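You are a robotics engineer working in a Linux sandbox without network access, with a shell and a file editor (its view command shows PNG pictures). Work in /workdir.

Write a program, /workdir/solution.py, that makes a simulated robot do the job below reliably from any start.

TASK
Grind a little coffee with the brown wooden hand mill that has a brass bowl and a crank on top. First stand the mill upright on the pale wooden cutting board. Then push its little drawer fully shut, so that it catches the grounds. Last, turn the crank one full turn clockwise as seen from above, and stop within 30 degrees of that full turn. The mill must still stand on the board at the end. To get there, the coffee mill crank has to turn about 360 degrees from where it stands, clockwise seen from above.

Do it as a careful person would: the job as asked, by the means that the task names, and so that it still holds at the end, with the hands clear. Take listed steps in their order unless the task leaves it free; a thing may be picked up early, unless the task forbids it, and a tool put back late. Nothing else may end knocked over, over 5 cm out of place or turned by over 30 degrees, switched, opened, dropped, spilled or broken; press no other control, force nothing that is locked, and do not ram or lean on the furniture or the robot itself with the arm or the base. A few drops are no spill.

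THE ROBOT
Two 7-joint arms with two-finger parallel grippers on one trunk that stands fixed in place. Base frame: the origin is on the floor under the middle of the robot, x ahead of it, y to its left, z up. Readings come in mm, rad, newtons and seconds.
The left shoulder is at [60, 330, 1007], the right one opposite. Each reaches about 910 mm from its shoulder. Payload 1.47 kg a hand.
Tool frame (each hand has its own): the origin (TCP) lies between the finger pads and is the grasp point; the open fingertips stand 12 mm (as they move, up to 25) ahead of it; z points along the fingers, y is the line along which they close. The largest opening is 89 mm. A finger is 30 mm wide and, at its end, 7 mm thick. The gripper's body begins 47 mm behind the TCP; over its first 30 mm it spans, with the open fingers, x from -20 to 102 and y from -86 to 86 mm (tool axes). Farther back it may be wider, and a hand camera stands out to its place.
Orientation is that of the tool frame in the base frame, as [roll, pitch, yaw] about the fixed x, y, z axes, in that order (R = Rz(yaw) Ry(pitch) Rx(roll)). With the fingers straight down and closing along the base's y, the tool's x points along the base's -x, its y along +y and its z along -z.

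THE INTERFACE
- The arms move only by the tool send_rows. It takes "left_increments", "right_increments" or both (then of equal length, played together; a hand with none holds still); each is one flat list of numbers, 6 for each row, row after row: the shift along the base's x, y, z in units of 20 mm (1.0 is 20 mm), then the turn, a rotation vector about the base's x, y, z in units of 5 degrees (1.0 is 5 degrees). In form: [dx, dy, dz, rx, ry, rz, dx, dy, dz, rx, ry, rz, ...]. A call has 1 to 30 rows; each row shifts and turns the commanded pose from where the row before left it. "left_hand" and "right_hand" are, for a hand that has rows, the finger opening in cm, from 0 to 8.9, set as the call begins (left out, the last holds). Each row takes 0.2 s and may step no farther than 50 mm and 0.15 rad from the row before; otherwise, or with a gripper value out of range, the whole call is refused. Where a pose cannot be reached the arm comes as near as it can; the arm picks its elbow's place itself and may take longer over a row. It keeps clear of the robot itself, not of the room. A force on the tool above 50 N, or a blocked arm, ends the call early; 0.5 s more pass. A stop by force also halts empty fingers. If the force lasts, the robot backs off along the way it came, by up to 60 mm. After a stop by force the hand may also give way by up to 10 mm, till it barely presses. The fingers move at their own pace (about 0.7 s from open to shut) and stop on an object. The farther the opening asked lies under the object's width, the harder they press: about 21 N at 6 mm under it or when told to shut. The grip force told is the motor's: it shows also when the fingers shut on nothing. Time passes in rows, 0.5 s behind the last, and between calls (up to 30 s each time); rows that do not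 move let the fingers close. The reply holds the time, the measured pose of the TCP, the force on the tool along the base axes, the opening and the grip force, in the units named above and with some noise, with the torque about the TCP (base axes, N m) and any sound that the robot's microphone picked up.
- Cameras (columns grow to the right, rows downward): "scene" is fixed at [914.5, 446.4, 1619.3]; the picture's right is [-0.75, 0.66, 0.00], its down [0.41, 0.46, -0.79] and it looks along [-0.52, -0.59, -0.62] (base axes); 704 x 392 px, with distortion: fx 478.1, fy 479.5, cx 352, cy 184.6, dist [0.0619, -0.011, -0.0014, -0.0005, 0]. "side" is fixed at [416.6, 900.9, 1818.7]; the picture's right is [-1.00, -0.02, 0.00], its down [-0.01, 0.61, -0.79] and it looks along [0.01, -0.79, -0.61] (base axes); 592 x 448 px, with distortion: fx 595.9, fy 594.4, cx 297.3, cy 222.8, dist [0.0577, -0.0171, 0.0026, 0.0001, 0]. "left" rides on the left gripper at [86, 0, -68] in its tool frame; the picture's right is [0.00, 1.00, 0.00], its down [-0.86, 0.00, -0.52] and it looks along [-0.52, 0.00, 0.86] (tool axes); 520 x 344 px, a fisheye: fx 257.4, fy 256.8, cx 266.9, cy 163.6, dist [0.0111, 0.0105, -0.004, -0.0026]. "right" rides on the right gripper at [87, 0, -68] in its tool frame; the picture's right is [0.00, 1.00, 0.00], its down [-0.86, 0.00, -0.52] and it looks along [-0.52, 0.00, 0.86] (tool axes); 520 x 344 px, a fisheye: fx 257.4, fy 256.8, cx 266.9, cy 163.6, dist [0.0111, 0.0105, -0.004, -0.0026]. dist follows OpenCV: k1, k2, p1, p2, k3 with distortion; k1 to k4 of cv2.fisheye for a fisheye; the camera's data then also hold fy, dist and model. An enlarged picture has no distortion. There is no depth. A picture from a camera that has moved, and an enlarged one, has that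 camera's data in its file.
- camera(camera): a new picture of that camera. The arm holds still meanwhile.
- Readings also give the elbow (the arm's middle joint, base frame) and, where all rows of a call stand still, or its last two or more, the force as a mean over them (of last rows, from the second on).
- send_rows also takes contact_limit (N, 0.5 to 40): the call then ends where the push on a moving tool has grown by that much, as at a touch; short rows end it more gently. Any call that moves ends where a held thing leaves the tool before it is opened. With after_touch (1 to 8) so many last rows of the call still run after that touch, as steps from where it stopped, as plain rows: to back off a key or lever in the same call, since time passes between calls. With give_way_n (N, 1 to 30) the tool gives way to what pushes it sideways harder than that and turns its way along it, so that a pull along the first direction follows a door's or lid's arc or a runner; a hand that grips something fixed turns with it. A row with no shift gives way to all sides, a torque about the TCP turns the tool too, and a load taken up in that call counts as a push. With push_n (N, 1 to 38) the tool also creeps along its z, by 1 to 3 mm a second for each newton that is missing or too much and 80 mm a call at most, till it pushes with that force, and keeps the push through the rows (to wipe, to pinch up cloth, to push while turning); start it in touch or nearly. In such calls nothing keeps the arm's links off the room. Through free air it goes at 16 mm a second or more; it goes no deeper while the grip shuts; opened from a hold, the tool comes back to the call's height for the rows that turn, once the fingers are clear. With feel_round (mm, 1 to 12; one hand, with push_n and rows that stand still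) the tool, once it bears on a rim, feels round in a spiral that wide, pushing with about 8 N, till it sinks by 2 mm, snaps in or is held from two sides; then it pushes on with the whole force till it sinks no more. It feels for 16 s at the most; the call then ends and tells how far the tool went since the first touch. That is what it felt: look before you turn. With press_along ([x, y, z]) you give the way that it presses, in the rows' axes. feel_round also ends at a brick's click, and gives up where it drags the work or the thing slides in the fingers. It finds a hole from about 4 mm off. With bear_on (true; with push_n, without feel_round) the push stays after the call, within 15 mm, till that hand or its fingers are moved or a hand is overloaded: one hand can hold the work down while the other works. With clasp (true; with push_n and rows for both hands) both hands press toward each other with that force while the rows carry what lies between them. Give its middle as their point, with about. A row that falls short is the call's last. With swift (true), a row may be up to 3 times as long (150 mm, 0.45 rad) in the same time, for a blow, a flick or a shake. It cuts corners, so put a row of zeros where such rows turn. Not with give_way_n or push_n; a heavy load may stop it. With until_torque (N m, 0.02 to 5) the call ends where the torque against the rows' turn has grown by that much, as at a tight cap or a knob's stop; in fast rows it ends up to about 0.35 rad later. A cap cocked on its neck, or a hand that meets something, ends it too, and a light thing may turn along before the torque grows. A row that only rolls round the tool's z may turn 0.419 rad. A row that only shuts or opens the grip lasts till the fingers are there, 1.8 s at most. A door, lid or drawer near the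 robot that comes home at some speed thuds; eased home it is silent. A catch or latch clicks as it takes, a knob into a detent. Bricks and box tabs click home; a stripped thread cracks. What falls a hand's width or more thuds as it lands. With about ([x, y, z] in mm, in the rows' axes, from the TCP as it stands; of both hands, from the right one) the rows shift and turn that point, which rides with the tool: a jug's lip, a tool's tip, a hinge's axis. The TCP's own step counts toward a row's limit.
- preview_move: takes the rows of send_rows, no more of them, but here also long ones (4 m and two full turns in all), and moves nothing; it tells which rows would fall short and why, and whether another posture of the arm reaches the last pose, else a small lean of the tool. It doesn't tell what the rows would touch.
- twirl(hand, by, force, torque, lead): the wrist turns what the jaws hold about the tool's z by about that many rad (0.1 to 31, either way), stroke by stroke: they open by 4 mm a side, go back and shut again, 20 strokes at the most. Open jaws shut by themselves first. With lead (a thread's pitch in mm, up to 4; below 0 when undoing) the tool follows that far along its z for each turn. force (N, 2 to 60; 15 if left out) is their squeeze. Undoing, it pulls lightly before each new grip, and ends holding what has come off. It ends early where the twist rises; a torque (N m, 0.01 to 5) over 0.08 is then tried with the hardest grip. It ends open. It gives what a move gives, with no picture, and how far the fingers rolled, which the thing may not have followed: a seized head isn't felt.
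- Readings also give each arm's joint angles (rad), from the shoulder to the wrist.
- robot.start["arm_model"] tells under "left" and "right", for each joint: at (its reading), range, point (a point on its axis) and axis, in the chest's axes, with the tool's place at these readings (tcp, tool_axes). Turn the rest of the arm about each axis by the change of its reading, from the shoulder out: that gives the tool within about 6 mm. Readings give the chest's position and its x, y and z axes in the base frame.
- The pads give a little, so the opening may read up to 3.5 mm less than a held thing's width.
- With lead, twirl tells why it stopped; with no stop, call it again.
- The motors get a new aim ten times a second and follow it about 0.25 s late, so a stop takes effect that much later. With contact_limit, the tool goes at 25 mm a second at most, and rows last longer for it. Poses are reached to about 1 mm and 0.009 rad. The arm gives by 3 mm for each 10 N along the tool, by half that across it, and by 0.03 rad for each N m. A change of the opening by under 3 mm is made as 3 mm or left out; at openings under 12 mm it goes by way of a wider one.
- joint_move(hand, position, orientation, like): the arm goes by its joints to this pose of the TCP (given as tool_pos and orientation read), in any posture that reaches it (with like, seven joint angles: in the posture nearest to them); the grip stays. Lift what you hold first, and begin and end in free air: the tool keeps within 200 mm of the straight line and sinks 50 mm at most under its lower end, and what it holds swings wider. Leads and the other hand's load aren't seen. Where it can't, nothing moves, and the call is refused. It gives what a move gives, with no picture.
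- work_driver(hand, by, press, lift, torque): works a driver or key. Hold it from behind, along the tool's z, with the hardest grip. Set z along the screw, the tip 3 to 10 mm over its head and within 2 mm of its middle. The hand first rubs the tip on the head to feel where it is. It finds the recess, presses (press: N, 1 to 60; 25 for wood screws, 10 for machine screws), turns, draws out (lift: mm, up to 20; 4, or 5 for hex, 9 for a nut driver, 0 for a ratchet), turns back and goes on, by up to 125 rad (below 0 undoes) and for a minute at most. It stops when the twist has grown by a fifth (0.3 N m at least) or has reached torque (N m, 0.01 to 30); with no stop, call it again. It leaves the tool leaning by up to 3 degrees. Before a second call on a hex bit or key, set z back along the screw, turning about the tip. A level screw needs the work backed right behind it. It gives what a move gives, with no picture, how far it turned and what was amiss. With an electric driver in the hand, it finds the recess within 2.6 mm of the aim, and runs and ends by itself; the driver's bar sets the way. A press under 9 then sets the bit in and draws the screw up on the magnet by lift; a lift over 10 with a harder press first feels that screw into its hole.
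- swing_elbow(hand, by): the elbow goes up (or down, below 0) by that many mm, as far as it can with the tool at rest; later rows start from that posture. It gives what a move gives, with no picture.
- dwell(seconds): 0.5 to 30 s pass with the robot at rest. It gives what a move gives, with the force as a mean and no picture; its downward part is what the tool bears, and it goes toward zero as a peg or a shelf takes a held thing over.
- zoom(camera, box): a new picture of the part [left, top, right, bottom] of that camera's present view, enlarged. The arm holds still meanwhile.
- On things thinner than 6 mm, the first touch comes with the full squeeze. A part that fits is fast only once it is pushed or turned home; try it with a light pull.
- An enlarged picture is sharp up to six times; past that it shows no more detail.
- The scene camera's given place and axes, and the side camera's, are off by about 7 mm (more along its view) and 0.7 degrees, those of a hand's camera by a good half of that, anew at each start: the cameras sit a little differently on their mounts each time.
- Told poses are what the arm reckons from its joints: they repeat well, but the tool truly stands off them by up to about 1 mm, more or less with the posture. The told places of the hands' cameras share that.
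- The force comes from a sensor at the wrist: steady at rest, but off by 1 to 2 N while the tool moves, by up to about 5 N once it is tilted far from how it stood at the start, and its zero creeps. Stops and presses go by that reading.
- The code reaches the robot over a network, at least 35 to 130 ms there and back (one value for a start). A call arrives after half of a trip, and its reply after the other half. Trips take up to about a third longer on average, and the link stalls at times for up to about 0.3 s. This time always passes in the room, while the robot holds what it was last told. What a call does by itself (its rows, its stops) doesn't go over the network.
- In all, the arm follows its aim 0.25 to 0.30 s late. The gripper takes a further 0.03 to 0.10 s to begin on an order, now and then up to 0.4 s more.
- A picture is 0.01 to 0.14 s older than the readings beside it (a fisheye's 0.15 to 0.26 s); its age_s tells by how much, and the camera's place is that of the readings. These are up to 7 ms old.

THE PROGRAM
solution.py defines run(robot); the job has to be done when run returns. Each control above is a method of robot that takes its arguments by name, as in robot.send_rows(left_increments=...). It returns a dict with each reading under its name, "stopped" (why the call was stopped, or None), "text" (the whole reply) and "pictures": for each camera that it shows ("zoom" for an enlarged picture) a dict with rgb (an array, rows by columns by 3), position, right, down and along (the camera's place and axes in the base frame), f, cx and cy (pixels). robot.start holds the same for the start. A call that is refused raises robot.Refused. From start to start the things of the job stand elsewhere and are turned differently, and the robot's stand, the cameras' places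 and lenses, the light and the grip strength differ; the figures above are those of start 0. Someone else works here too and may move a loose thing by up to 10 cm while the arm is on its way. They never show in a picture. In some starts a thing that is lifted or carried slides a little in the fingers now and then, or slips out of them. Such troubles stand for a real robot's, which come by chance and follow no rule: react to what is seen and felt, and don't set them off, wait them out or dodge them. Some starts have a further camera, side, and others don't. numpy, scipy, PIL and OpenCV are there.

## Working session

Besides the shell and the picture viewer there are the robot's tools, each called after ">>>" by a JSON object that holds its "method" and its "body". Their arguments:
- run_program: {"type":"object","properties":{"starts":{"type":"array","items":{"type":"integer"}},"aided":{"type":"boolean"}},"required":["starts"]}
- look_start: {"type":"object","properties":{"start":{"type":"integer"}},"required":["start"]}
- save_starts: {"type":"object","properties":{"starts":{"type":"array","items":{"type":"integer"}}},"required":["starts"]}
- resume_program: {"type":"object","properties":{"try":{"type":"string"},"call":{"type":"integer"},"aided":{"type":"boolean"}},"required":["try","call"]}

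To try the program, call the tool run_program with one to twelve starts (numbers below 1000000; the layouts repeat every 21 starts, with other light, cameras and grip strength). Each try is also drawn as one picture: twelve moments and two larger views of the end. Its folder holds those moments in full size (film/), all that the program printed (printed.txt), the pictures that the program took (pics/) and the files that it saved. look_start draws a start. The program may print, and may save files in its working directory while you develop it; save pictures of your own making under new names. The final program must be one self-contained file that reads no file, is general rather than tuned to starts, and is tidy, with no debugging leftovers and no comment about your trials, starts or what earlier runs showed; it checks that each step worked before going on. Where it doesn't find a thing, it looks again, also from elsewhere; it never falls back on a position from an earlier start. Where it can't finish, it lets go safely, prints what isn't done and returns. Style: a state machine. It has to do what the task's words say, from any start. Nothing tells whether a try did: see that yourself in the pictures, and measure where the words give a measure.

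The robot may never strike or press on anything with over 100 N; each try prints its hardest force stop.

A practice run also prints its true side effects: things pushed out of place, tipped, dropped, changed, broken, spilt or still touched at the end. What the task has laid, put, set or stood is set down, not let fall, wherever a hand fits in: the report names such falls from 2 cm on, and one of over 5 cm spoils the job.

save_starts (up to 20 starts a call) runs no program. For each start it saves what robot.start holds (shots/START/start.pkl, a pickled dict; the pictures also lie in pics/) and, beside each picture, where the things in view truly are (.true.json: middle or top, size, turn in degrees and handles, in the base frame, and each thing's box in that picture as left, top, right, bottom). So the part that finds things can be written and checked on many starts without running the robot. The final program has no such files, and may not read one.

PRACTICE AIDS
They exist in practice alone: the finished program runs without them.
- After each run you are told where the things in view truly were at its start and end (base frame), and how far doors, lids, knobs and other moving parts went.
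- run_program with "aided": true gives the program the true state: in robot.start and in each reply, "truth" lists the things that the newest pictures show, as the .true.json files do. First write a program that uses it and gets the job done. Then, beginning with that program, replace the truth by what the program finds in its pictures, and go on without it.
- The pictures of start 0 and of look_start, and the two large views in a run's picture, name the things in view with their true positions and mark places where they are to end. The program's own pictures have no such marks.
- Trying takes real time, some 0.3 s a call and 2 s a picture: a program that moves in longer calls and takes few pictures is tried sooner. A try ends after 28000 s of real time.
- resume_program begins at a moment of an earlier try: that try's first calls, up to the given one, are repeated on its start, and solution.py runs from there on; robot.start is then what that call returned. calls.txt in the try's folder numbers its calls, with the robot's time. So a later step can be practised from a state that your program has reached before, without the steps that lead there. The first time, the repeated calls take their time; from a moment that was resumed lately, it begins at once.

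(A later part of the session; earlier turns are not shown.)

>>> {"method": "run_program", "body": {"starts": [1008,1009,1010,1011,1012,1013,1014,1015,1016,1017,1018]}}

```text
start 1008: the program ran to its end; ended at 299 s after 109 calls; force stops 0; side effects: none; picture: runs/019_start1008/film.png
truly, at the start (base frame, mm): hand coffee mill middle [615.0, 68.0, 1009.0], turned -165.0 degrees; fruit board middle [684.0, -175.0, 939.0], turned -13.0 degrees; coffee mill drawer middle [600.0, 126.0, 964.0], slid to 50.0 (shut 0.0, open 70.0); coffee mill crank middle [552.0, 51.0, 1119.0], turned to 0.0 degrees (shut 0.0, open 360.0)
truly, at the end (base frame, mm): hand coffee mill middle [685.0, -172.0, 1018.0], turned -12.0 degrees; fruit board middle [684.0, -175.0, 939.0], turned -13.0 degrees; coffee mill drawer middle [683.0, -182.0, 973.0], slid to 0.0 (shut 0.0, open 70.0); coffee mill crank middle [749.0, -186.0, 1128.0], turned to 361.0 degrees (shut 0.0, open 360.0)
truly, parts that move: coffee mill drawer slides from 0 (shut) to 70 (open) mm: 50 at the start, -0 to 50.1 on the way, 0 at the end; coffee mill crank turns from 0 (shut) to 360 (open) degrees: 0 at the start, -0.3 to 361 on the way, 361 at the end; pepper roaster switch turns from -8 (shut) to 8 (open) degrees: -8 at the start, -8 to -8 on the way, -8 at the end; dishcloth drawer slides from 0 (shut) to 377 (open) mm: 0 at the start, 0 to 0 on the way, 0 at the end; egg cooker switch turns from -8 (shut) to 8 (open) degrees: -8 at the start, -8 to -8 on the way, -8 at the end; picnic drawer slides from 0 (shut) to 377 (open) mm: 0 at the start, 0 to 0 on the way, 0 at the end; soda maker sealing collar slides from 0 (shut) to 8 (open) mm: 0.2 at the start, 0.2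 to 0.2 on the way, 0.2 at the end
The mill stands on the board with its drawer shut; the crank went 361 degrees.

start 1009: the program ran to its end; ended at 235 s after 81 calls; force stops 0; side effects: none; picture: runs/019_start1009/film.png
truly, at the start (base frame, mm): hand coffee mill middle [662.0, 12.0, 1009.0], turned 2.0 degrees; fruit board middle [682.0, -184.0, 939.0], turned 149.0 degrees; coffee mill drawer middle [664.0, -48.0, 964.0], slid to 50.0 (shut 0.0, open 70.0); coffee mill crank middle [727.0, 14.0, 1119.0], turned to -0.0 degrees (shut 0.0, open 360.0)
truly, at the end (base frame, mm): hand coffee mill middle [686.0, -180.0, 1018.0], turned -32.0 degrees; fruit board middle [682.0, -184.0, 939.0], turned 149.0 degrees; coffee mill drawer middle [680.0, -189.0, 973.0], slid to 0.0 (shut 0.0, open 70.0); coffee mill crank middle [740.0, -216.0, 1128.0], turned to 361.6 degrees (shut 0.0, open 360.0)
truly, parts that move: coffee mill drawer slides from 0 (shut) to 70 (open) mm: 50 at the start, -0 to 50 on the way, 0 at the end; coffee mill crank turns from 0 (shut) to 360 (open) degrees: -0 at the start, -0 to 361.6 on the way, 361.6 at the end; dishcloth drawer slides from 0 (shut) to 377 (open) mm: 0 at the start, 0 to 0 on the way, 0 at the end; pepper roaster switch turns from -8 (shut) to 8 (open) degrees: -8 at the start, -8 to -8 on the way, -8 at the end; egg cooker switch turns from -8 (shut) to 8 (open) degrees: -8 at the start, -8 to -8 on the way, -8 at the end; picnic drawer slides from 0 (shut) to 377 (open) mm: 0 at the start, 0 to 0 on the way, 0 at the end; soda maker sealing collar slides from 0 (shut) to 8 (open) mm: 0.2 at the start, 0.2 to 0.2 on the way, 0.2 at the end
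The mill stands on the board with its drawer shut; the crank went 361 degrees.

start 1010: the program ran to its end; ended at 337 s after 125 calls; force stops 0; side effects: none; picture: runs/019_start1010/film.png
truly, at the start (base frame, mm): hand coffee mill middle [659.0, 4.0, 1009.0], turned -122.0 degrees; fruit board middle [731.0, -205.0, 939.0], turned 4.0 degrees; coffee mill drawer middle [608.0, 36.0, 964.0], slid to 50.0 (shut 0.0, open 70.0); coffee mill crank middle [624.0, -51.0, 1119.0], turned to -0.0 degrees (shut 0.0, open 360.0)
truly, at the end (base frame, mm): hand coffee mill middle [736.0, -204.0, 1018.0], turned -84.0 degrees; fruit board middle [731.0, -205.0, 939.0], turned 4.0 degrees; coffee mill drawer middle [725.0, -205.0, 973.0], slid to 0.0 (shut 0.0, open 70.0); coffee mill crank middle [741.0, -269.0, 1128.0], turned to 360.9 degrees (shut 0.0, open 360.0)
truly, parts that move: coffee mill drawer slides from 0 (shut) to 70 (open) mm: 50 at the start, -0 to 50.4 on the way, 0 at the end; coffee mill crank turns from 0 (shut) to 360 (open) degrees: -0 at the start, -0.8 to 360.9 on the way, 360.9 at the end; pepper roaster switch turns from -8 (shut) to 8 (open) degrees: -8 at the start, -8 to -8 on the way, -8 at the end; dishcloth drawer slides from 0 (shut) to 377 (open) mm: 0 at the start, 0 to 0 on the way, 0 at the end; egg cooker switch turns from -8 (shut) to 8 (open) degrees: -8 at the start, -8 to -8 on the way, -8 at the end; soda maker sealing collar slides from 0 (shut) to 8 (open) mm: 0.2 at the start, 0.2 to 0.2 on the way, 0.2 at the end; soda maker gas button slides from 0 (shut) to 2 (open) mm: -0 at the start, -0 to -0 on the way, -0 at the end
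The mill stands on the board with its drawer shut; the crank went 360 degrees.

start 1011: the program ran to its end; ended at 251 s after 82 calls; force stops 0; side effects: none; picture: runs/019_start1011/film.png
truly, at the start (base frame, mm): hand coffee mill middle [708.0, 94.0, 1009.0], turned -93.0 degrees; fruit board middle [639.0, -110.0, 939.0], turned -169.0 degrees; coffee mill drawer middle [648.0, 97.0, 964.0], slid to 50.0 (shut 0.0, open 70.0); coffee mill crank middle [704.0, 29.0, 1119.0], turned to -0.0 degrees (shut 0.0, open 360.0)
truly, at the end (base frame, mm): hand coffee mill middle [639.0, -108.0, 1018.0], turned -82.0 degrees; fruit board middle [639.0, -110.0, 939.0], turned -169.0 degrees; coffee mill drawer middle [629.0, -109.0, 973.0], slid to 0.0 (shut 0.0, open 70.0); coffee mill crank middle [650.0, -172.0, 1128.0], turned to 358.4 degrees (shut 0.0, open 360.0)
truly, parts that move: coffee mill drawer slides from 0 (shut) to 70 (open) mm: 50 at the start, -0 to 50 on the way, 0 at the end; coffee mill crank turns from 0 (shut) to 360 (open) degrees: -0 at the start, -0 to 358.4 on the way, 358.4 at the end; pepper roaster switch turns from -8 (shut) to 8 (open) degrees: -8 at the start, -8 to -8 on the way, -8 at the end; dishcloth drawer slides from 0 (shut) to 377 (open) mm: 0 at the start, 0 to 0 on the way, 0 at the end; egg cooker switch turns from -8 (shut) to 8 (open) degrees: -8 at the start, -8 to -8 on the way, -8 at the end; soda maker sealing collar slides from 0 (shut) to 8 (open) mm: 0.2 at the start, 0.2 to 0.2 on the way, 0.2 at the end
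The mill stands on the board with its drawer shut; the crank went 359 degrees.

start 1012: the program ran to its end; ended at 238 s after 84 calls; force stops 0; side effects: none; picture: runs/019_start1012/film.png
truly, at the start (base frame, mm): hand coffee mill middle [620.0, 249.0, 1009.0], turned -107.0 degrees; fruit board middle [603.0, -14.0, 939.0], turned 74.0 degrees; coffee mill drawer middle [562.0, 267.0, 964.0], slid to 50.0 (shut 0.0, open 70.0); coffee mill crank middle [601.0, 187.0, 1119.0], turned to -0.0 degrees (shut 0.0, open 360.0)
truly, at the end (base frame, mm): hand coffee mill middle [604.0, -17.0, 1018.0], turned -18.0 degrees; fruit board middle [604.0, -14.0, 939.0], turned 73.0 degrees; coffee mill drawer middle [601.0, -26.0, 973.0], slid to 0.0 (shut 0.0, open 70.0); coffee mill crank middle [666.0, -35.0, 1128.0], turned to 358.0 degrees (shut 0.0, open 360.0)
truly, parts that move: coffee mill drawer slides from 0 (shut) to 70 (open) mm: 50 at the start, -0 to 50 on the way, 0 at the end; coffee mill crank turns from 0 (shut) to 360 (open) degrees: -0 at the start, -0 to 358 on the way, 358 at the end; dishcloth drawer slides from 0 (shut) to 377 (open) mm: 0 at the start, 0 to 0 on the way, 0 at the end; pepper roaster switch turns from -8 (shut) to 8 (open) degrees: -8 at the start, -8 to -8 on the way, -8 at the end; egg cooker switch turns from -8 (shut) to 8 (open) degrees: -8 at the start, -8 to -8 on the way, -8 at the end
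The mill stands on the board with its drawer shut; the crank went 360 degrees.

start 1013: the program ran to its end; ended at 300 s after 108 calls; force stops 0; side effects: none; picture: runs/019_start1013/film.png
truly, at the start (base frame, mm): hand coffee mill middle [662.0, 220.0, 1009.0], turned 27.0 degrees; fruit board middle [702.0, -139.0, 939.0], turned 172.0 degrees; coffee mill drawer middle [689.0, 166.0, 964.0], slid to 50.0 (shut 0.0, open 70.0); coffee mill crank middle [720.0, 249.0, 1119.0], turned to -0.0 degrees (shut 0.0, open 360.0)
truly, at the end (base frame, mm): hand coffee mill middle [702.0, -140.0, 1018.0], turned -8.0 degrees; fruit board middle [702.0, -139.0, 939.0], turned 172.0 degrees; coffee mill drawer middle [700.0, -150.0, 973.0], slid to 0.0 (shut 0.0, open 70.0); coffee mill crank middle [766.0, -153.0, 1128.0], turned to 362.7 degrees (shut 0.0, open 360.0)
truly, parts that move: coffee mill drawer slides from 0 (shut) to 70 (open) mm: 50 at the start, -0 to 50 on the way, 0 at the end; coffee mill crank turns from 0 (shut) to 360 (open) degrees: -0 at the start, -0 to 362.7 on the way, 362.7 at the end; dishcloth drawer slides from 0 (shut) to 377 (open) mm: 0 at the start, 0 to 0 on the way, 0 at the end; pepper roaster switch turns from -8 (shut) to 8 (open) degrees: -8 at the start, -8 to -8 on the way, -8 at the end; egg cooker switch turns from -8 (shut) to 8 (open) degrees: -8 at the start, -8 to -8 on the way, -8 at the end; soda maker sealing collar slides from 0 (shut) to 8 (open) mm: 0.2 at the start, 0.2 to 0.2 on the way, 0.2 at the end
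The mill stands on the board with its drawer shut; the crank went 362 degrees.

start 1014: the program ran to its end; ended at 241 s after 85 calls; force stops 0; side effects: none; picture: runs/019_start1014/film.png
truly, at the start (base frame, mm): hand coffee mill middle [780.0, 215.0, 1009.0], turned -50.0 degrees; fruit board middle [710.0, -33.0, 939.0], turned 18.0 degrees; coffee mill drawer middle [734.0, 177.0, 964.0], slid to 50.0 (shut 0.0, open 70.0); coffee mill crank middle [821.0, 165.0, 1119.0], turned to -0.0 degrees (shut 0.0, open 360.0)
truly, at the end (base frame, mm): hand coffee mill middle [712.0, -26.0, 1018.0], turned -73.0 degrees; fruit board middle [710.0, -33.0, 939.0], turned 18.0 degrees; coffee mill drawer middle [702.0, -29.0, 973.0], slid to 0.0 (shut 0.0, open 70.0); coffee mill crank middle [733.0, -88.0, 1128.0], turned to 358.6 degrees (shut 0.0, open 360.0)
truly, parts that move: coffee mill drawer slides from 0 (shut) to 70 (open) mm: 50 at the start, -0 to 50 on the way, 0 at the end; coffee mill crank turns from 0 (shut) to 360 (open) degrees: -0 at the start, -0.1 to 358.6 on the way, 358.6 at the end; pepper roaster switch turns from -8 (shut) to 8 (open) degrees: -8 at the start, -8 to -8 on the way, -8 at the end; dishcloth drawer slides from 0 (shut) to 377 (open) mm: 0 at the start, 0 to 0 on the way, 0 at the end; egg cooker switch turns from -8 (shut) to 8 (open) degrees: -8 at the start, -8 to -8 on the way, -8 at the end
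The mill stands on the board with its drawer shut; the crank went 360 degrees.

start 1015: the program ran to its end; ended at 249 s after 82 calls; force stops 0; side effects: none; picture: runs/019_start1015/film.png
truly, at the start (base frame, mm): hand coffee mill middle [613.0, 176.0, 1009.0], turned -87.0 degrees; fruit board middle [576.0, -95.0, 939.0], turned -97.0 degrees; coffee mill drawer middle [553.0, 173.0, 964.0], slid to 50.0 (shut 0.0, open 70.0); coffee mill crank middle [617.0, 111.0, 1119.0], turned to -0.0 degrees (shut 0.0, open 360.0)
truly, at the end (base frame, mm): hand coffee mill middle [580.0, -93.0, 1018.0], turned -99.0 degrees; fruit board middle [576.0, -95.0, 939.0], turned -97.0 degrees; coffee mill drawer middle [569.0, -91.0, 973.0], slid to 0.0 (shut 0.0, open 70.0); coffee mill crank middle [568.0, -157.0, 1128.0], turned to 361.0 degrees (shut 0.0, open 360.0)
truly, parts that move: coffee mill drawer slides from 0 (shut) to 70 (open) mm: 50 at the start, -0 to 50 on the way, 0 at the end; coffee mill crank turns from 0 (shut) to 360 (open) degrees: -0 at the start, -0 to 361 on the way, 361 at the end; dishcloth drawer slides from 0 (shut) to 377 (open) mm: 0 at the start, 0 to 0 on the way, 0 at the end; pepper roaster switch turns from -8 (shut) to 8 (open) degrees: -8 at the start, -8 to -8 on the way, -8 at the end; egg cooker switch turns from -8 (shut) to 8 (open) degrees: -8 at the start, -8 to -8 on the way, -8 at the end
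The mill stands on the board with its drawer shut; the crank went 359 degrees.

start 1016: the program ran to its end; ended at 262 s after 87 calls; force stops 0; side effects: none; picture: runs/019_start1016/film.png
truly, at the start (base frame, mm): hand coffee mill middle [707.0, 188.0, 1009.0], turned -7.0 degrees; fruit board middle [647.0, -141.0, 939.0], turned -82.0 degrees; coffee mill drawer middle [699.0, 128.0, 964.0], slid to 50.0 (shut 0.0, open 70.0); coffee mill crank middle [772.0, 180.0, 1119.0], turned to -0.0 degrees (shut 0.0, open 360.0)
truly, at the end (base frame, mm): hand coffee mill middle [643.0, -136.0, 1018.0], turned 7.0 degrees; fruit board middle [647.0, -141.0, 939.0], turned -82.0 degrees; coffee mill drawer middle [645.0, -147.0, 973.0], slid to 0.0 (shut 0.0, open 70.0); coffee mill crank middle [708.0, -131.0, 1128.0], turned to 362.3 degrees (shut 0.0, open 360.0)
truly, parts that move: coffee mill drawer slides from 0 (shut) to 70 (open) mm: 50 at the start, -0 to 50 on the way, 0 at the end; coffee mill crank turns from 0 (shut) to 360 (open) degrees: -0 at the start, -0 to 362.3 on the way, 362.3 at the end; pepper roaster switch turns from -8 (shut) to 8 (open) degrees: -8 at the start, -8 to -8 on the way, -8 at the end; dishcloth drawer slides from 0 (shut) to 377 (open) mm: 0 at the start, 0 to 0 on the way, 0 at the end; milk frother start button slides from 0 (shut) to 2 (open) mm: -0 at the start, -0 to -0 on the way, -0 at the end; egg cooker switch turns from -8 (shut) to 8 (open) degrees: -8 at the start, -8 to -8 on the way, -8 at the end
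The mill stands on the board with its drawer shut; the crank went 363 degrees.

start 1017: the program ran to its end; ended at 303 s after 109 calls; force stops 0; side effects: none; picture: runs/019_start1017/film.png
truly, at the start (base frame, mm): hand coffee mill middle [626.0, 29.0, 1009.0], turned -164.0 degrees; fruit board middle [664.0, -227.0, 939.0], turned 172.0 degrees; coffee mill drawer middle [610.0, 87.0, 964.0], slid to 50.0 (shut 0.0, open 70.0); coffee mill crank middle [563.0, 12.0, 1119.0], turned to -0.0 degrees (shut 0.0, open 360.0)
truly, at the end (base frame, mm): hand coffee mill middle [666.0, -227.0, 1018.0], turned -9.0 degrees; fruit board middle [664.0, -227.0, 939.0], turned 172.0 degrees; coffee mill drawer middle [665.0, -237.0, 973.0], slid to 0.0 (shut 0.0, open 70.0); coffee mill crank middle [730.0, -240.0, 1128.0], turned to 361.9 degrees (shut 0.0, open 360.0)
truly, parts that move: coffee mill drawer slides from 0 (shut) to 70 (open) mm: 50 at the start, -0 to 50.1 on the way, 0 at the end; coffee mill crank turns from 0 (shut) to 360 (open) degrees: -0 at the start, -0.8 to 361.9 on the way, 361.9 at the end; pepper roaster switch turns from -8 (shut) to 8 (open) degrees: -8 at the start, -8 to -8 on the way, -8 at the end; dishcloth drawer slides from 0 (shut) to 377 (open) mm: 0 at the start, 0 to 0 on the way, 0 at the end; egg cooker switch turns from -8 (shut) to 8 (open) degrees: -8 at the start, -8 to -8 on the way, -8 at the end; picnic drawer slides from 0 (shut) to 377 (open) mm: 0 at the start, 0 to 0 on the way, 0 at the end; soda maker sealing collar slides from 0 (shut) to 8 (open) mm: 0.2 at the start, 0.2 to 0.2 on the way, 0.2 at the end
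The mill stands on the board with its drawer shut; the crank went 362 degrees.

start 1018: the program ran to its end; ended at 242 s after 82 calls; force stops 0; side effects: none; picture: runs/019_start1018/film.png
truly, at the start (base frame, mm): hand coffee mill middle [711.0, 196.0, 1009.0], turned -54.0 degrees; fruit board middle [653.0, -129.0, 939.0], turned 7.0 degrees; coffee mill drawer middle [662.0, 161.0, 964.0], slid to 50.0 (shut 0.0, open 70.0); coffee mill crank middle [749.0, 143.0, 1119.0], turned to -0.0 degrees (shut 0.0, open 360.0)
truly, at the end (base frame, mm): hand coffee mill middle [656.0, -126.0, 1018.0], turned -82.0 degrees; fruit board middle [653.0, -129.0, 939.0], turned 7.0 degrees; coffee mill drawer middle [646.0, -127.0, 973.0], slid to 0.0 (shut 0.0, open 70.0); coffee mill crank middle [667.0, -190.0, 1128.0], turned to 359.0 degrees (shut 0.0, open 360.0)
truly, parts that move: coffee mill drawer slides from 0 (shut) to 70 (open) mm: 50 at the start, -0 to 50.1 on the way, 0 at the end; coffee mill crank turns from 0 (shut) to 360 (open) degrees: -0 at the start, -0 to 359 on the way, 359 at the end; dishcloth drawer slides from 0 (shut) to 377 (open) mm: 0 at the start, 0 to 0 on the way, 0 at the end; pepper roaster switch turns from -8 (shut) to 8 (open) degrees: -8 at the start, -8 to -8 on the way, -8 at the end; egg cooker switch turns from -8 (shut) to 8 (open) degrees: -8 at the start, -8 to -8 on the way, -8 at the end
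The mill stands on the board with its drawer shut; the crank went 359 degrees.
```

View /workdir/runs/019_start1010/film.png

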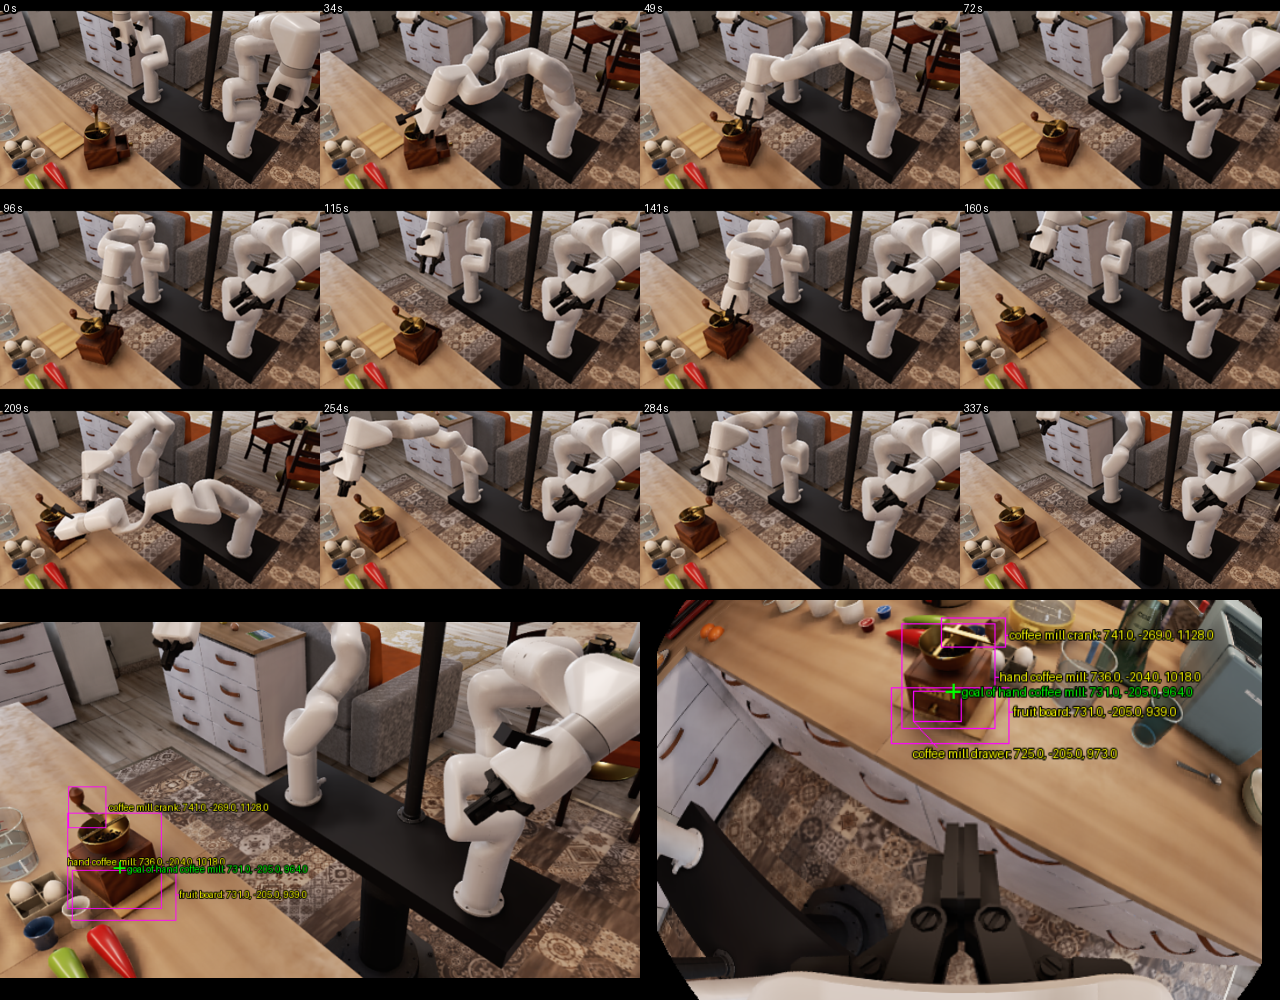

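>>> {"method": "run_program", "body": {"starts": [1019,1020,1021,1022,1023,1024,1025,1026,1027,1028]}}

```text
start 1019: the program ran to its end; ended at 237 s after 82 calls; force stops 0; side effects: none; picture: runs/020_start1019/film.png
truly, at the start (base frame, mm): hand coffee mill middle [613.0, 212.0, 1009.0], turned -52.0 degrees; fruit board middle [642.0, -133.0, 939.0], turned -168.0 degrees; coffee mill drawer middle [565.0, 175.0, 964.0], slid to 50.0 (shut 0.0, open 70.0); coffee mill crank middle [653.0, 160.0, 1119.0], turned to -0.0 degrees (shut 0.0, open 360.0)
truly, at the end (base frame, mm): hand coffee mill middle [641.0, -128.0, 1018.0], turned 11.0 degrees; fruit board middle [642.0, -133.0, 939.0], turned -168.0 degrees; coffee mill drawer middle [643.0, -138.0, 973.0], slid to 0.0 (shut 0.0, open 70.0); coffee mill crank middle [705.0, -120.0, 1128.0], turned to 363.6 degrees (shut 0.0, open 360.0)
truly, parts that move: coffee mill drawer slides from 0 (shut) to 70 (open) mm: 50 at the start, -0 to 50 on the way, 0 at the end; coffee mill crank turns from 0 (shut) to 360 (open) degrees: -0 at the start, -0 to 363.6 on the way, 363.6 at the end; dishcloth drawer slides from 0 (shut) to 377 (open) mm: 0 at the start, 0 to 0 on the way, 0 at the end; pepper roaster switch turns from -8 (shut) to 8 (open) degrees: -8 at the start, -8 to -8 on the way, -8 at the end; egg cooker switch turns from -8 (shut) to 8 (open) degrees: -8 at the start, -8 to -8 on the way, -8 at the end; picnic drawer slides from 0 (shut) to 377 (open) mm: 0 at the start, 0 to 0 on the way, 0 at the end; soda maker sealing collar slides from 0 (shut) to 8 (open) mm: 0.2 at the start, 0.2 to 0.2 on the way, 0.2 at the end
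The mill stands on the board with its drawer shut; the crank went 364 degrees.

start 1020: the program ran to its end; ended at 284 s after 107 calls; force stops 0; side effects: none; picture: runs/020_start1020/film.png
truly, at the start (base frame, mm): hand coffee mill middle [683.0, 305.0, 1009.0], turned -159.0 degrees; fruit board middle [679.0, -65.0, 939.0], turned -164.0 degrees; coffee mill drawer middle [661.0, 361.0, 964.0], slid to 50.0 (shut 0.0, open 70.0); coffee mill crank middle [622.0, 281.0, 1119.0], turned to -0.0 degrees (shut 0.0, open 360.0)
truly, at the end (base frame, mm): hand coffee mill middle [681.0, -61.0, 1018.0], turned -76.0 degrees; fruit board middle [679.0, -65.0, 939.0], turned -164.0 degrees; coffee mill drawer middle [671.0, -63.0, 973.0], slid to 0.0 (shut 0.0, open 70.0); coffee mill crank middle [696.0, -124.0, 1128.0], turned to 360.5 degrees (shut 0.0, open 360.0)
truly, parts that move: coffee mill drawer slides from 0 (shut) to 70 (open) mm: 50 at the start, -0 to 50.2 on the way, 0 at the end; coffee mill crank turns from 0 (shut) to 360 (open) degrees: -0 at the start, -0.6 to 360.5 on the way, 360.5 at the end; pepper roaster switch turns from -8 (shut) to 8 (open) degrees: -8 at the start, -8 to -8 on the way, -8 at the end; dishcloth drawer slides from 0 (shut) to 377 (open) mm: 0 at the start, 0 to 0 on the way, 0 at the end; milk frother start button slides from 0 (shut) to 2 (open) mm: -0 at the start, -0 to -0 on the way, -0 at the end; egg cooker switch turns from -8 (shut) to 8 (open) degrees: -8 at the start, -8 to -8 on the way, -8 at the end
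The mill stands on the board with its drawer shut; the crank went 360 degrees.

start 1021: the program ran to its end; ended at 295 s after 106 calls; force stops 0; side effects: none; picture: runs/020_start1021/film.png
truly, at the start (base frame, mm): hand coffee mill middle [707.0, -24.0, 1009.0], turned -94.0 degrees; fruit board middle [600.0, -226.0, 939.0], turned -1.0 degrees; coffee mill drawer middle [647.0, -20.0, 964.0], slid to 50.0 (shut 0.0, open 70.0); coffee mill crank middle [702.0, -89.0, 1119.0], turned to -0.0 degrees (shut 0.0, open 360.0)
truly, at the end (base frame, mm): hand coffee mill middle [604.0, -222.0, 1018.0], turned -2.0 degrees; fruit board middle [600.0, -226.0, 939.0], turned -1.0 degrees; coffee mill drawer middle [604.0, -232.0, 973.0], slid to 0.0 (shut 0.0, open 70.0); coffee mill crank middle [670.0, -225.0, 1128.0], turned to 361.0 degrees (shut 0.0, open 360.0)
truly, parts that move: coffee mill drawer slides from 0 (shut) to 70 (open) mm: 50 at the start, -0 to 50.3 on the way, 0 at the end; coffee mill crank turns from 0 (shut) to 360 (open) degrees: -0 at the start, -1.2 to 361 on the way, 361 at the end; pepper roaster switch turns from -8 (shut) to 8 (open) degrees: -8 at the start, -8 to -8 on the way, -8 at the end; dishcloth drawer slides from 0 (shut) to 377 (open) mm: 0 at the start, 0 to 0 on the way, 0 at the end; egg cooker switch turns from -8 (shut) to 8 (open) degrees: -8 at the start, -8 to -8 on the way, -8 at the end; picnic drawer slides from 0 (shut) to 377 (open) mm: 0 at the start, 0 to 0 on the way, 0 at the end
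The mill stands on the board with its drawer shut; the crank went 362 degrees.

start 1022: the program ran to its end; ended at 249 s after 80 calls; force stops 0; side effects: none; picture: runs/020_start1022/film.png
truly, at the start (base frame, mm): hand coffee mill middle [639.0, 30.0, 1009.0], turned 98.0 degrees; fruit board middle [592.0, -231.0, 939.0], turned -13.0 degrees; coffee mill drawer middle [699.0, 38.0, 964.0], slid to 50.0 (shut 0.0, open 70.0); coffee mill crank middle [630.0, 95.0, 1119.0], turned to -0.0 degrees (shut 0.0, open 360.0)
truly, at the end (base frame, mm): hand coffee mill middle [596.0, -230.0, 1018.0], turned 167.0 degrees; fruit board middle [592.0, -231.0, 939.0], turned -12.0 degrees; coffee mill drawer middle [599.0, -220.0, 973.0], slid to 0.0 (shut 0.0, open 70.0); coffee mill crank middle [532.0, -223.0, 1128.0], turned to 353.6 degrees (shut 0.0, open 360.0)
truly, parts that move: coffee mill drawer slides from 0 (shut) to 70 (open) mm: 50 at the start, -0 to 50 on the way, 0 at the end; coffee mill crank turns from 0 (shut) to 360 (open) degrees: -0 at the start, -0.1 to 353.6 on the way, 353.6 at the end; pepper roaster switch turns from -8 (shut) to 8 (open) degrees: -8 at the start, -8 to -8 on the way, -8 at the end; dishcloth drawer slides from 0 (shut) to 377 (open) mm: 0 at the start, 0 to 0 on the way, 0 at the end; egg cooker switch turns from -8 (shut) to 8 (open) degrees: -8 at the start, -8 to -8 on the way, -8 at the end; picnic drawer slides from 0 (shut) to 377 (open) mm: 0 at the start, 0 to 0 on the way, 0 at the end
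The mill stands on the board with its drawer shut; the crank went 357 degrees.

start 1023: the program ran to its end; ended at 242 s after 87 calls; force stops 0; side effects: none; picture: runs/020_start1023/film.png
truly, at the start (base frame, mm): hand coffee mill middle [672.0, 77.0, 1009.0], turned 27.0 degrees; fruit board middle [708.0, -179.0, 939.0], turned 172.0 degrees; coffee mill drawer middle [699.0, 23.0, 964.0], slid to 50.0 (shut 0.0, open 70.0); coffee mill crank middle [730.0, 106.0, 1119.0], turned to -0.0 degrees (shut 0.0, open 360.0)
truly, at the end (base frame, mm): hand coffee mill middle [710.0, -178.0, 1018.0], turned -9.0 degrees; fruit board middle [708.0, -179.0, 939.0], turned 172.0 degrees; coffee mill drawer middle [708.0, -188.0, 973.0], slid to 0.0 (shut 0.0, open 70.0); coffee mill crank middle [774.0, -187.0, 1128.0], turned to 359.4 degrees (shut 0.0, open 360.0)
truly, parts that move: coffee mill drawer slides from 0 (shut) to 70 (open) mm: 50 at the start, -0 to 50 on the way, 0 at the end; coffee mill crank turns from 0 (shut) to 360 (open) degrees: -0 at the start, -0.2 to 359.4 on the way, 359.4 at the end; dishcloth drawer slides from 0 (shut) to 377 (open) mm: 0 at the start, 0 to 0 on the way, 0 at the end; pepper roaster switch turns from -8 (shut) to 8 (open) degrees: -8 at the start, -8 to -8 on the way, -8 at the end; egg cooker switch turns from -8 (shut) to 8 (open) degrees: -8 at the start, -8 to -8 on the way, -8 at the end; soda maker sealing collar slides from 0 (shut) to 8 (open) mm: 0.2 at the start, 0.2 to 0.2 on the way, 0.2 at the end
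The mill stands on the board with its drawer shut; the crank went 360 degrees.

start 1024: the program ran to its end; ended at 291 s after 105 calls; force stops 0; side effects: none; picture: runs/020_start1024/film.png
truly, at the start (base frame, mm): hand coffee mill middle [681.0, 29.0, 1009.0], turned -121.0 degrees; fruit board middle [644.0, -206.0, 939.0], turned 108.0 degrees; coffee mill drawer middle [629.0, 60.0, 964.0], slid to 50.0 (shut 0.0, open 70.0); coffee mill crank middle [647.0, -27.0, 1119.0], turned to -0.0 degrees (shut 0.0, open 360.0)
truly, at the end (base frame, mm): hand coffee mill middle [627.0, -210.0, 1018.0], turned 18.0 degrees; fruit board middle [644.0, -206.0, 939.0], turned 109.0 degrees; coffee mill drawer middle [630.0, -220.0, 973.0], slid to 0.0 (shut 0.0, open 70.0); coffee mill crank middle [690.0, -191.0, 1128.0], turned to 360.4 degrees (shut 0.0, open 360.0)
truly, parts that move: coffee mill drawer slides from 0 (shut) to 70 (open) mm: 50 at the start, -0 to 50 on the way, 0 at the end; coffee mill crank turns from 0 (shut) to 360 (open) degrees: -0 at the start, -0.1 to 360.4 on the way, 360.4 at the end; pepper roaster switch turns from -8 (shut) to 8 (open) degrees: -8 at the start, -8 to -8 on the way, -8 at the end; dishcloth drawer slides from 0 (shut) to 377 (open) mm: 0 at the start, 0 to 0 on the way, 0 at the end; egg cooker switch turns from -8 (shut) to 8 (open) degrees: -8 at the start, -8 to -8 on the way, -8 at the end; picnic drawer slides from 0 (shut) to 377 (open) mm: 0 at the start, 0 to 0 on the way, 0 at the end
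The mill stands on the board with its drawer shut; the crank went 361 degrees.

start 1025: the program ran to its end; ended at 277 s after 102 calls; force stops 0; side effects: none; picture: runs/020_start1025/film.png
truly, at the start (base frame, mm): hand coffee mill middle [651.0, 93.0, 1009.0], turned -11.0 degrees; fruit board middle [645.0, -180.0, 939.0], turned 57.0 degrees; coffee mill drawer middle [639.0, 34.0, 964.0], slid to 50.0 (shut 0.0, open 70.0); coffee mill crank middle [715.0, 80.0, 1119.0], turned to -0.0 degrees (shut 0.0, open 360.0)
truly, at the end (base frame, mm): hand coffee mill middle [648.0, -179.0, 1018.0], turned -34.0 degrees; fruit board middle [645.0, -180.0, 939.0], turned 57.0 degrees; coffee mill drawer middle [642.0, -188.0, 973.0], slid to 0.0 (shut 0.0, open 70.0); coffee mill crank middle [701.0, -217.0, 1128.0], turned to 361.4 degrees (shut 0.0, open 360.0)
truly, parts that move: coffee mill drawer slides from 0 (shut) to 70 (open) mm: 50 at the start, -0 to 50.1 on the way, 0 at the end; coffee mill crank turns from 0 (shut) to 360 (open) degrees: -0 at the start, -1.6 to 361.4 on the way, 361.4 at the end; dishcloth drawer slides from 0 (shut) to 377 (open) mm: 0 at the start, 0 to 0 on the way, 0 at the end; pepper roaster switch turns from -8 (shut) to 8 (open) degrees: -8 at the start, -8 to -8 on the way, -8 at the end; egg cooker switch turns from -8 (shut) to 8 (open) degrees: -8 at the start, -8 to -8 on the way, -8 at the end; picnic drawer slides from 0 (shut) to 377 (open) mm: 0 at the start, 0 to 0 on the way, 0 at the end
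The mill stands on the board with its drawer shut; the crank went 361 degrees.

start 1026: the program ran to its end; ended at 304 s after 108 calls; force stops 0; side effects: none; picture: runs/020_start1026/film.png
truly, at the start (base frame, mm): hand coffee mill middle [712.0, 132.0, 1009.0], turned 41.0 degrees; fruit board middle [709.0, -136.0, 939.0], turned 9.0 degrees; coffee mill drawer middle [751.0, 86.0, 964.0], slid to 50.0 (shut 0.0, open 70.0); coffee mill crank middle [761.0, 175.0, 1119.0], turned to -0.0 degrees (shut 0.0, open 360.0)
truly, at the end (base frame, mm): hand coffee mill middle [708.0, -137.0, 1018.0], turned 10.0 degrees; fruit board middle [709.0, -136.0, 939.0], turned 9.0 degrees; coffee mill drawer middle [710.0, -147.0, 973.0], slid to 0.0 (shut 0.0, open 70.0); coffee mill crank middle [773.0, -130.0, 1128.0], turned to 363.5 degrees (shut 0.0, open 360.0)
truly, parts that move: coffee mill drawer slides from 0 (shut) to 70 (open) mm: 50 at the start, 0 to 50 on the way, 0 at the end; coffee mill crank turns from 0 (shut) to 360 (open) degrees: -0 at the start, -0.2 to 363.5 on the way, 363.5 at the end; dishcloth drawer slides from 0 (shut) to 377 (open) mm: 0 at the start, 0 to 0 on the way, 0 at the end; pepper roaster switch turns from -8 (shut) to 8 (open) degrees: -8 at the start, -8 to -8 on the way, -8 at the end; egg cooker switch turns from -8 (shut) to 8 (open) degrees: -8 at the start, -8 to -8 on the way, -8 at the end
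The mill stands on the board with its drawer shut; the crank went 364 degrees.

start 1027: the program ran to its end; ended at 297 s after 102 calls; force stops 0; side effects: none; picture: runs/020_start1027/film.png
truly, at the start (base frame, mm): hand coffee mill middle [615.0, 141.0, 1009.0], turned -98.0 degrees; fruit board middle [627.0, -110.0, 939.0], turned -58.0 degrees; coffee mill drawer middle [555.0, 150.0, 964.0], slid to 50.0 (shut 0.0, open 70.0); coffee mill crank middle [605.0, 77.0, 1119.0], turned to -0.0 degrees (shut 0.0, open 360.0)
truly, at the end (base frame, mm): hand coffee mill middle [630.0, -109.0, 1018.0], turned -59.0 degrees; fruit board middle [627.0, -110.0, 939.0], turned -58.0 degrees; coffee mill drawer middle [621.0, -115.0, 973.0], slid to 0.0 (shut 0.0, open 70.0); coffee mill crank middle [664.0, -165.0, 1128.0], turned to 359.1 degrees (shut 0.0, open 360.0)
truly, parts that move: coffee mill drawer slides from 0 (shut) to 70 (open) mm: 50 at the start, -0 to 50 on the way, 0 at the end; coffee mill crank turns from 0 (shut) to 360 (open) degrees: -0 at the start, -0 to 359.1 on the way, 359.1 at the end; dishcloth drawer slides from 0 (shut) to 377 (open) mm: 0 at the start, 0 to 0 on the way, 0 at the end; pepper roaster switch turns from -8 (shut) to 8 (open) degrees: -8 at the start, -8 to -8 on the way, -8 at the end; egg cooker switch turns from -8 (shut) to 8 (open) degrees: -8 at the start, -8 to -8 on the way, -8 at the end; soda maker sealing collar slides from 0 (shut) to 8 (open) mm: 0.2 at the start, 0.2 to 0.2 on the way, 0.2 at the end
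The mill stands on the board with its drawer shut; the crank went 359 degrees.

start 1028: the program ran to its end; ended at 238 s after 84 calls; force stops 0; side effects: none; picture: runs/020_start1028/film.png
truly, at the start (base frame, mm): hand coffee mill middle [652.0, 17.0, 1009.0], turned -20.0 degrees; fruit board middle [693.0, -221.0, 939.0], turned -80.0 degrees; coffee mill drawer middle [631.0, -40.0, 964.0], slid to 50.0 (shut 0.0, open 70.0); coffee mill crank middle [713.0, -5.0, 1119.0], turned to -0.0 degrees (shut 0.0, open 360.0)
truly, at the end (base frame, mm): hand coffee mill middle [694.0, -220.0, 1018.0], turned 9.0 degrees; fruit board middle [693.0, -221.0, 939.0], turned -80.0 degrees; coffee mill drawer middle [696.0, -230.0, 973.0], slid to 0.0 (shut 0.0, open 70.0); coffee mill crank middle [759.0, -213.0, 1128.0], turned to 362.6 degrees (shut 0.0, open 360.0)
truly, parts that move: coffee mill drawer slides from 0 (shut) to 70 (open) mm: 50 at the start, -0 to 50 on the way, 0 at the end; coffee mill crank turns from 0 (shut) to 360 (open) degrees: -0 at the start, -0 to 362.6 on the way, 362.6 at the end; dishcloth drawer slides from 0 (shut) to 377 (open) mm: 0 at the start, 0 to 0 on the way, 0 at the end; pepper roaster switch turns from -8 (shut) to 8 (open) degrees: -8 at the start, -8 to -8 on the way, -8 at the end; egg cooker switch turns from -8 (shut) to 8 (open) degrees: -8 at the start, -8 to -8 on the way, -8 at the end; picnic drawer slides from 0 (shut) to 377 (open) mm: 0 at the start, 0 to 0 on the way, 0 at the end; soda maker sealing collar slides from 0 (shut) to 8 (open) mm: 0.2 at the start, 0.2 to 0.2 on the way, 0.2 at the end; soda maker gas button slides from 0 (shut) to 2 (open) mm: -0 at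 the start, -0 to -0 on the way, -0 at the end
The mill stands on the board with its drawer shut; the crank went 364 degrees.
```

```bash
cd /workdir; ls runs/019_start1010 runs/019_start1010/pics | head -30; cut -c1-260 runs/019_start1010/calls.txt | sed -n 1,75p
```

```text
runs/019_start1010:
calls.txt
film
film.png
pics
printed.txt
solution.py

runs/019_start1010/pics:
000_left.json
000_left.png
000_right.json
000_right.png
000_scene.json
000_scene.png
000_side.json
000_side.png
004_left.json
004_left.png
005_right.json
005_right.png
009_zoom.json
009_zoom.png
013_left.json
013_left.png
015_left.json
015_left.png
019_left.json
019_left.png
020_zoom.json
1 3.1 s joint_move
2 7.1 s joint_move
3 7.2 s camera
4 8.1 s camera
5 21.6 s joint_move
6 23.1 s joint_move
7 23.2 s zoom
8 24.9 s send_rows
9 34.1 s send_rows
10 34.2 s camera
11 37.6 s send_rows
12 37.7 s camera
13 39.5 s send_rows
14 40.8 s send_rows
15 41.0 s camera
16 41.2 s zoom
17 49.4 s send_rows
18 50.2 s send_rows
19 50.4 s camera
20 50.6 s zoom
21 52.9 s send_rows
22 56.3 s send_rows
23 58.6 s send_rows
24 60.3 s send_rows
25 64.1 s send_rows
26 64.2 s zoom
27 71.5 s joint_move
28 73.8 s joint_move
29 74.0 s zoom
30 75.7 s send_rows
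31 84.4 s send_rows
32 84.5 s camera
33 87.8 s send_rows
34 88.0 s camera
35 89.7 s send_rows
36 92.2 s send_rows
37 92.3 s camera
38 92.5 s zoom
39 95.8 s send_rows
40 95.9 s camera
41 96.0 s zoom
42 98.6 s send_rows
43 100.3 s send_rows
44 102.0 s send_rows
45 104.6 s send_rows
46 104.8 s zoom
47 115.0 s joint_move
48 115.1 s zoom
49 116.4 s send_rows
50 125.5 s send_rows
51 125.6 s camera
52 129.2 s send_rows
53 129.3 s camera
54 131.1 s send_rows
55 133.6 s send_rows
56 133.7 s camera
57 133.8 s zoom
58 136.7 s send_rows
59 136.8 s camera
60 137.0 s zoom
61 140.8 s send_rows
62 140.9 s camera
63 141.1 s zoom
64 147.3 s send_rows
65 147.4 s camera
66 147.5 s zoom
67 150.1 s send_rows
68 153.8 s send_rows
69 155.7 s send_rows
70 157.4 s send_rows
71 160.0 s send_rows
72 160.2 s zoom
73 165.5 s joint_move
74 168.8 s joint_move
75 169.0 s zoom
```

```bash
cd /workdir && python - <<'EOF'
import glob,re
for d in sorted(glob.glob('runs/019_*')+glob.glob('runs/020_*')):
    s=''.join({'joint_move':'J','camera':'c','zoom':'z','send_rows':'.'}[l.split()[-1]] for l in open(d+'/calls.txt') if l.strip() and l[0].isdigit())
    print(d[-4:],s)
EOF
ls runs/019_start1010/pics | grep png | tr '\n' ' '; cat runs/019_start1010/printed.txt; cat mont.py
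```

```text
1008 JJccJJz..c.c..cz..cz.....zJJz..c.c..cz.cz.cz.cz.cz.....zJJz..c....c...c....zJJz..z.....zz..z.....zz..z.....zJ
1009 JJccJJz..c.c..cz.cz.cz.....zJJz..c....c...c....zJJz..z.....zz..c.....zz..z.....zJ
1010 JJccJJz..c.c..cz..cz.....zJJz..c.c..cz.cz....zJz..c.c..cz.cz.cz.cz.....zJJz..c....c...c....zJJz..z.....zz..z.....zz..z.....zJ
1011 JJccJJz..c.c..cz.cz.cz.cz.....zJJz..c....z...z....zz..z.....zz..z.....zz..z.....zJ
1012 JJccJJz..c.c..cz.cz.cz.cz.....zz..c....c...c....zz..z.....zJJz..c.....zJJz..z.....zJ
1013 JJccJJz..c.c..cz.cz.....zJJz..c.c..cz.cz.cz.cz.cz.....zJJz..c....c...c....zJJz..z.....zz..z.....zz..z.....zJ
1014 JJccJJz..c.c..cz.cz.cz.cz.cz.....zz..c....c...c....zJJz..z.....zz..z.....zz..z.....zJ
1015 JJccJJz..c.c..cz.cz.cz.cz.....zJJz..c....c...c....zz..z.....zz..c.....zz..z.....zJ
1016 JJccJJz..c.c..cz.cz.cz......Jzz..c.zz..c....c...c....zJJz..z.....zz..z.....zz..z.....zJ
1017 JJccJJz..c.c..cz..cz.....zJJz..c.c..cz.cz.cz.cz.cz.....zJJz..c....c...c....zJJz..z.....zz..z.....zz..z.....zJ
1018 JJccJJz..c.c..cz.cz.cz.cz.....zz..c....c...c....zJJz..z.....zz..z.....zz..z.....zJ
1019 JJccJJz..c.c..cz.cz.cz.cz.....zz..c....c...c....zJJz..z.....zz..z.....zz..z.....zJ
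1020 JJccJJz..c.c..cz.cz.cz.....zz..c.c..cz.cz.cz.cz.cz.....zz..c....c...c....zJJz..z.....zz..z.....zz..z.....zJ
1021 JJccJJz..c.c..cz......zJJz..c.c..cz.cz.cz.cz.cz.....zJJz..c....c...c....zJJz..z.....zz..z.....zz..z.....zJ
1022 JJccJJz..c.c..cz.cz.cz.cz.....zz..c....c...c....zz..c.....zz..z.....zz..z.....zJ
1023 JJccJJz..c.c..cz.cz.cz.cz.cz.....zJJz..c....c...c....zJJz..z.....zz..z.....zz..z.....zJ
1024 JJccJJz..c.c..cz.cz.....zJJz..c.c..cz.cz.cz.cz.....zJJz..c....z...c....zJJz..z.....zz..z.....zz..z.....zJ
1025 JJccJJz..c.c..cz.cz.cz....zz..c.c..cz.cz.cz.....zJJz..c....c...c....zJJz..z.....zz..c.....zz..z.....zJ
1026 JJccJJz..c.c..cz.cz.....zJJz..c.c..cz.cz.cz.cz.cz.....zJJz..c....c...c....zJJz..z.....zz..z.....zz..z.....zJ
1027 JJccJJz..c.c..cz.cz.cz.cz.....zz..c....c...c....zJJz..z.....zz..z.....zz..z.....zJJz..c....c...c....zJ
1028 JJccJJz..c.c..cz.cz.cz.cz.....zJJz..c....z...c....zJJz..z.....zz..z.....zz..z.....zJ
000_left.png 000_right.png 000_scene.png 000_side.png 004_left.png 005_right.png 009_zoom.png 013_left.png 015_left.png 019_left.png 020_zoom.png 024_left.png 025_zoom.png 033_zoom.png 037_zoom.png 041_right.png 043_right.png 047_right.png 048_zoom.png 051_right.png 052_zoom.png 058_zoom.png 061_zoom.png 065_right.png 067_right.png 071_right.png 072_zoom.png 074_right.png 075_zoom.png 078_right.png 079_zoom.png 081_right.png 082_zoom.png 090_zoom.png 094_zoom.png 098_left.png 104_right.png 108_right.png 114_zoom.png 118_zoom.png 122_zoom.png 129_zoom.png 130_zoom.png 133_zoom.png 140_zoom.png 141_zoom.png 145_zoom.png 152_zoom.png The mill stands on the board with its drawer shut; the crank went 360 degrees.
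import cv2,numpy as np,sys
def mont(files,out,cols,w,h,labels=None):
    ims=[]
    for i,f in enumerate(files):
        im=cv2.imread(f) if isinstance(f,str) else f
        if im is None: im=np.zeros((h,w,3),np.uint8)
        s=min(w/im.shape[1],h/im.shape[0]); im=cv2.resize(im,None,fx=s,fy=s,interpolation=cv2.INTER_AREA if s<1 else cv2.INTER_CUBIC)
        o=np.zeros((h,w,3),np.uint8); o[:im.shape[0],:im.shape[1]]=im[:h,:w]
        if labels: cv2.putText(o,str(labels[i]),(4,16),0,0.55,(0,255,0),2)
        ims.append(o)
    while len(ims)%cols: ims.append(np.zeros((h,w,3),np.uint8))
    cv2.imwrite(out,np.vstack([np.hstack(ims[i:i+cols]) for i in range(0,len(ims),cols)]))
if __name__=='__main__':
    mont([f'shots/{s}/pics/000_scene.png' for s in range(12)],'v/m1.png',3,640,380,list(range(12)))
    mont([f'shots/{s}/pics/000_scene.png' for s in range(12,24)],'v/m2.png',3,640,380,list(range(12,24)))
```

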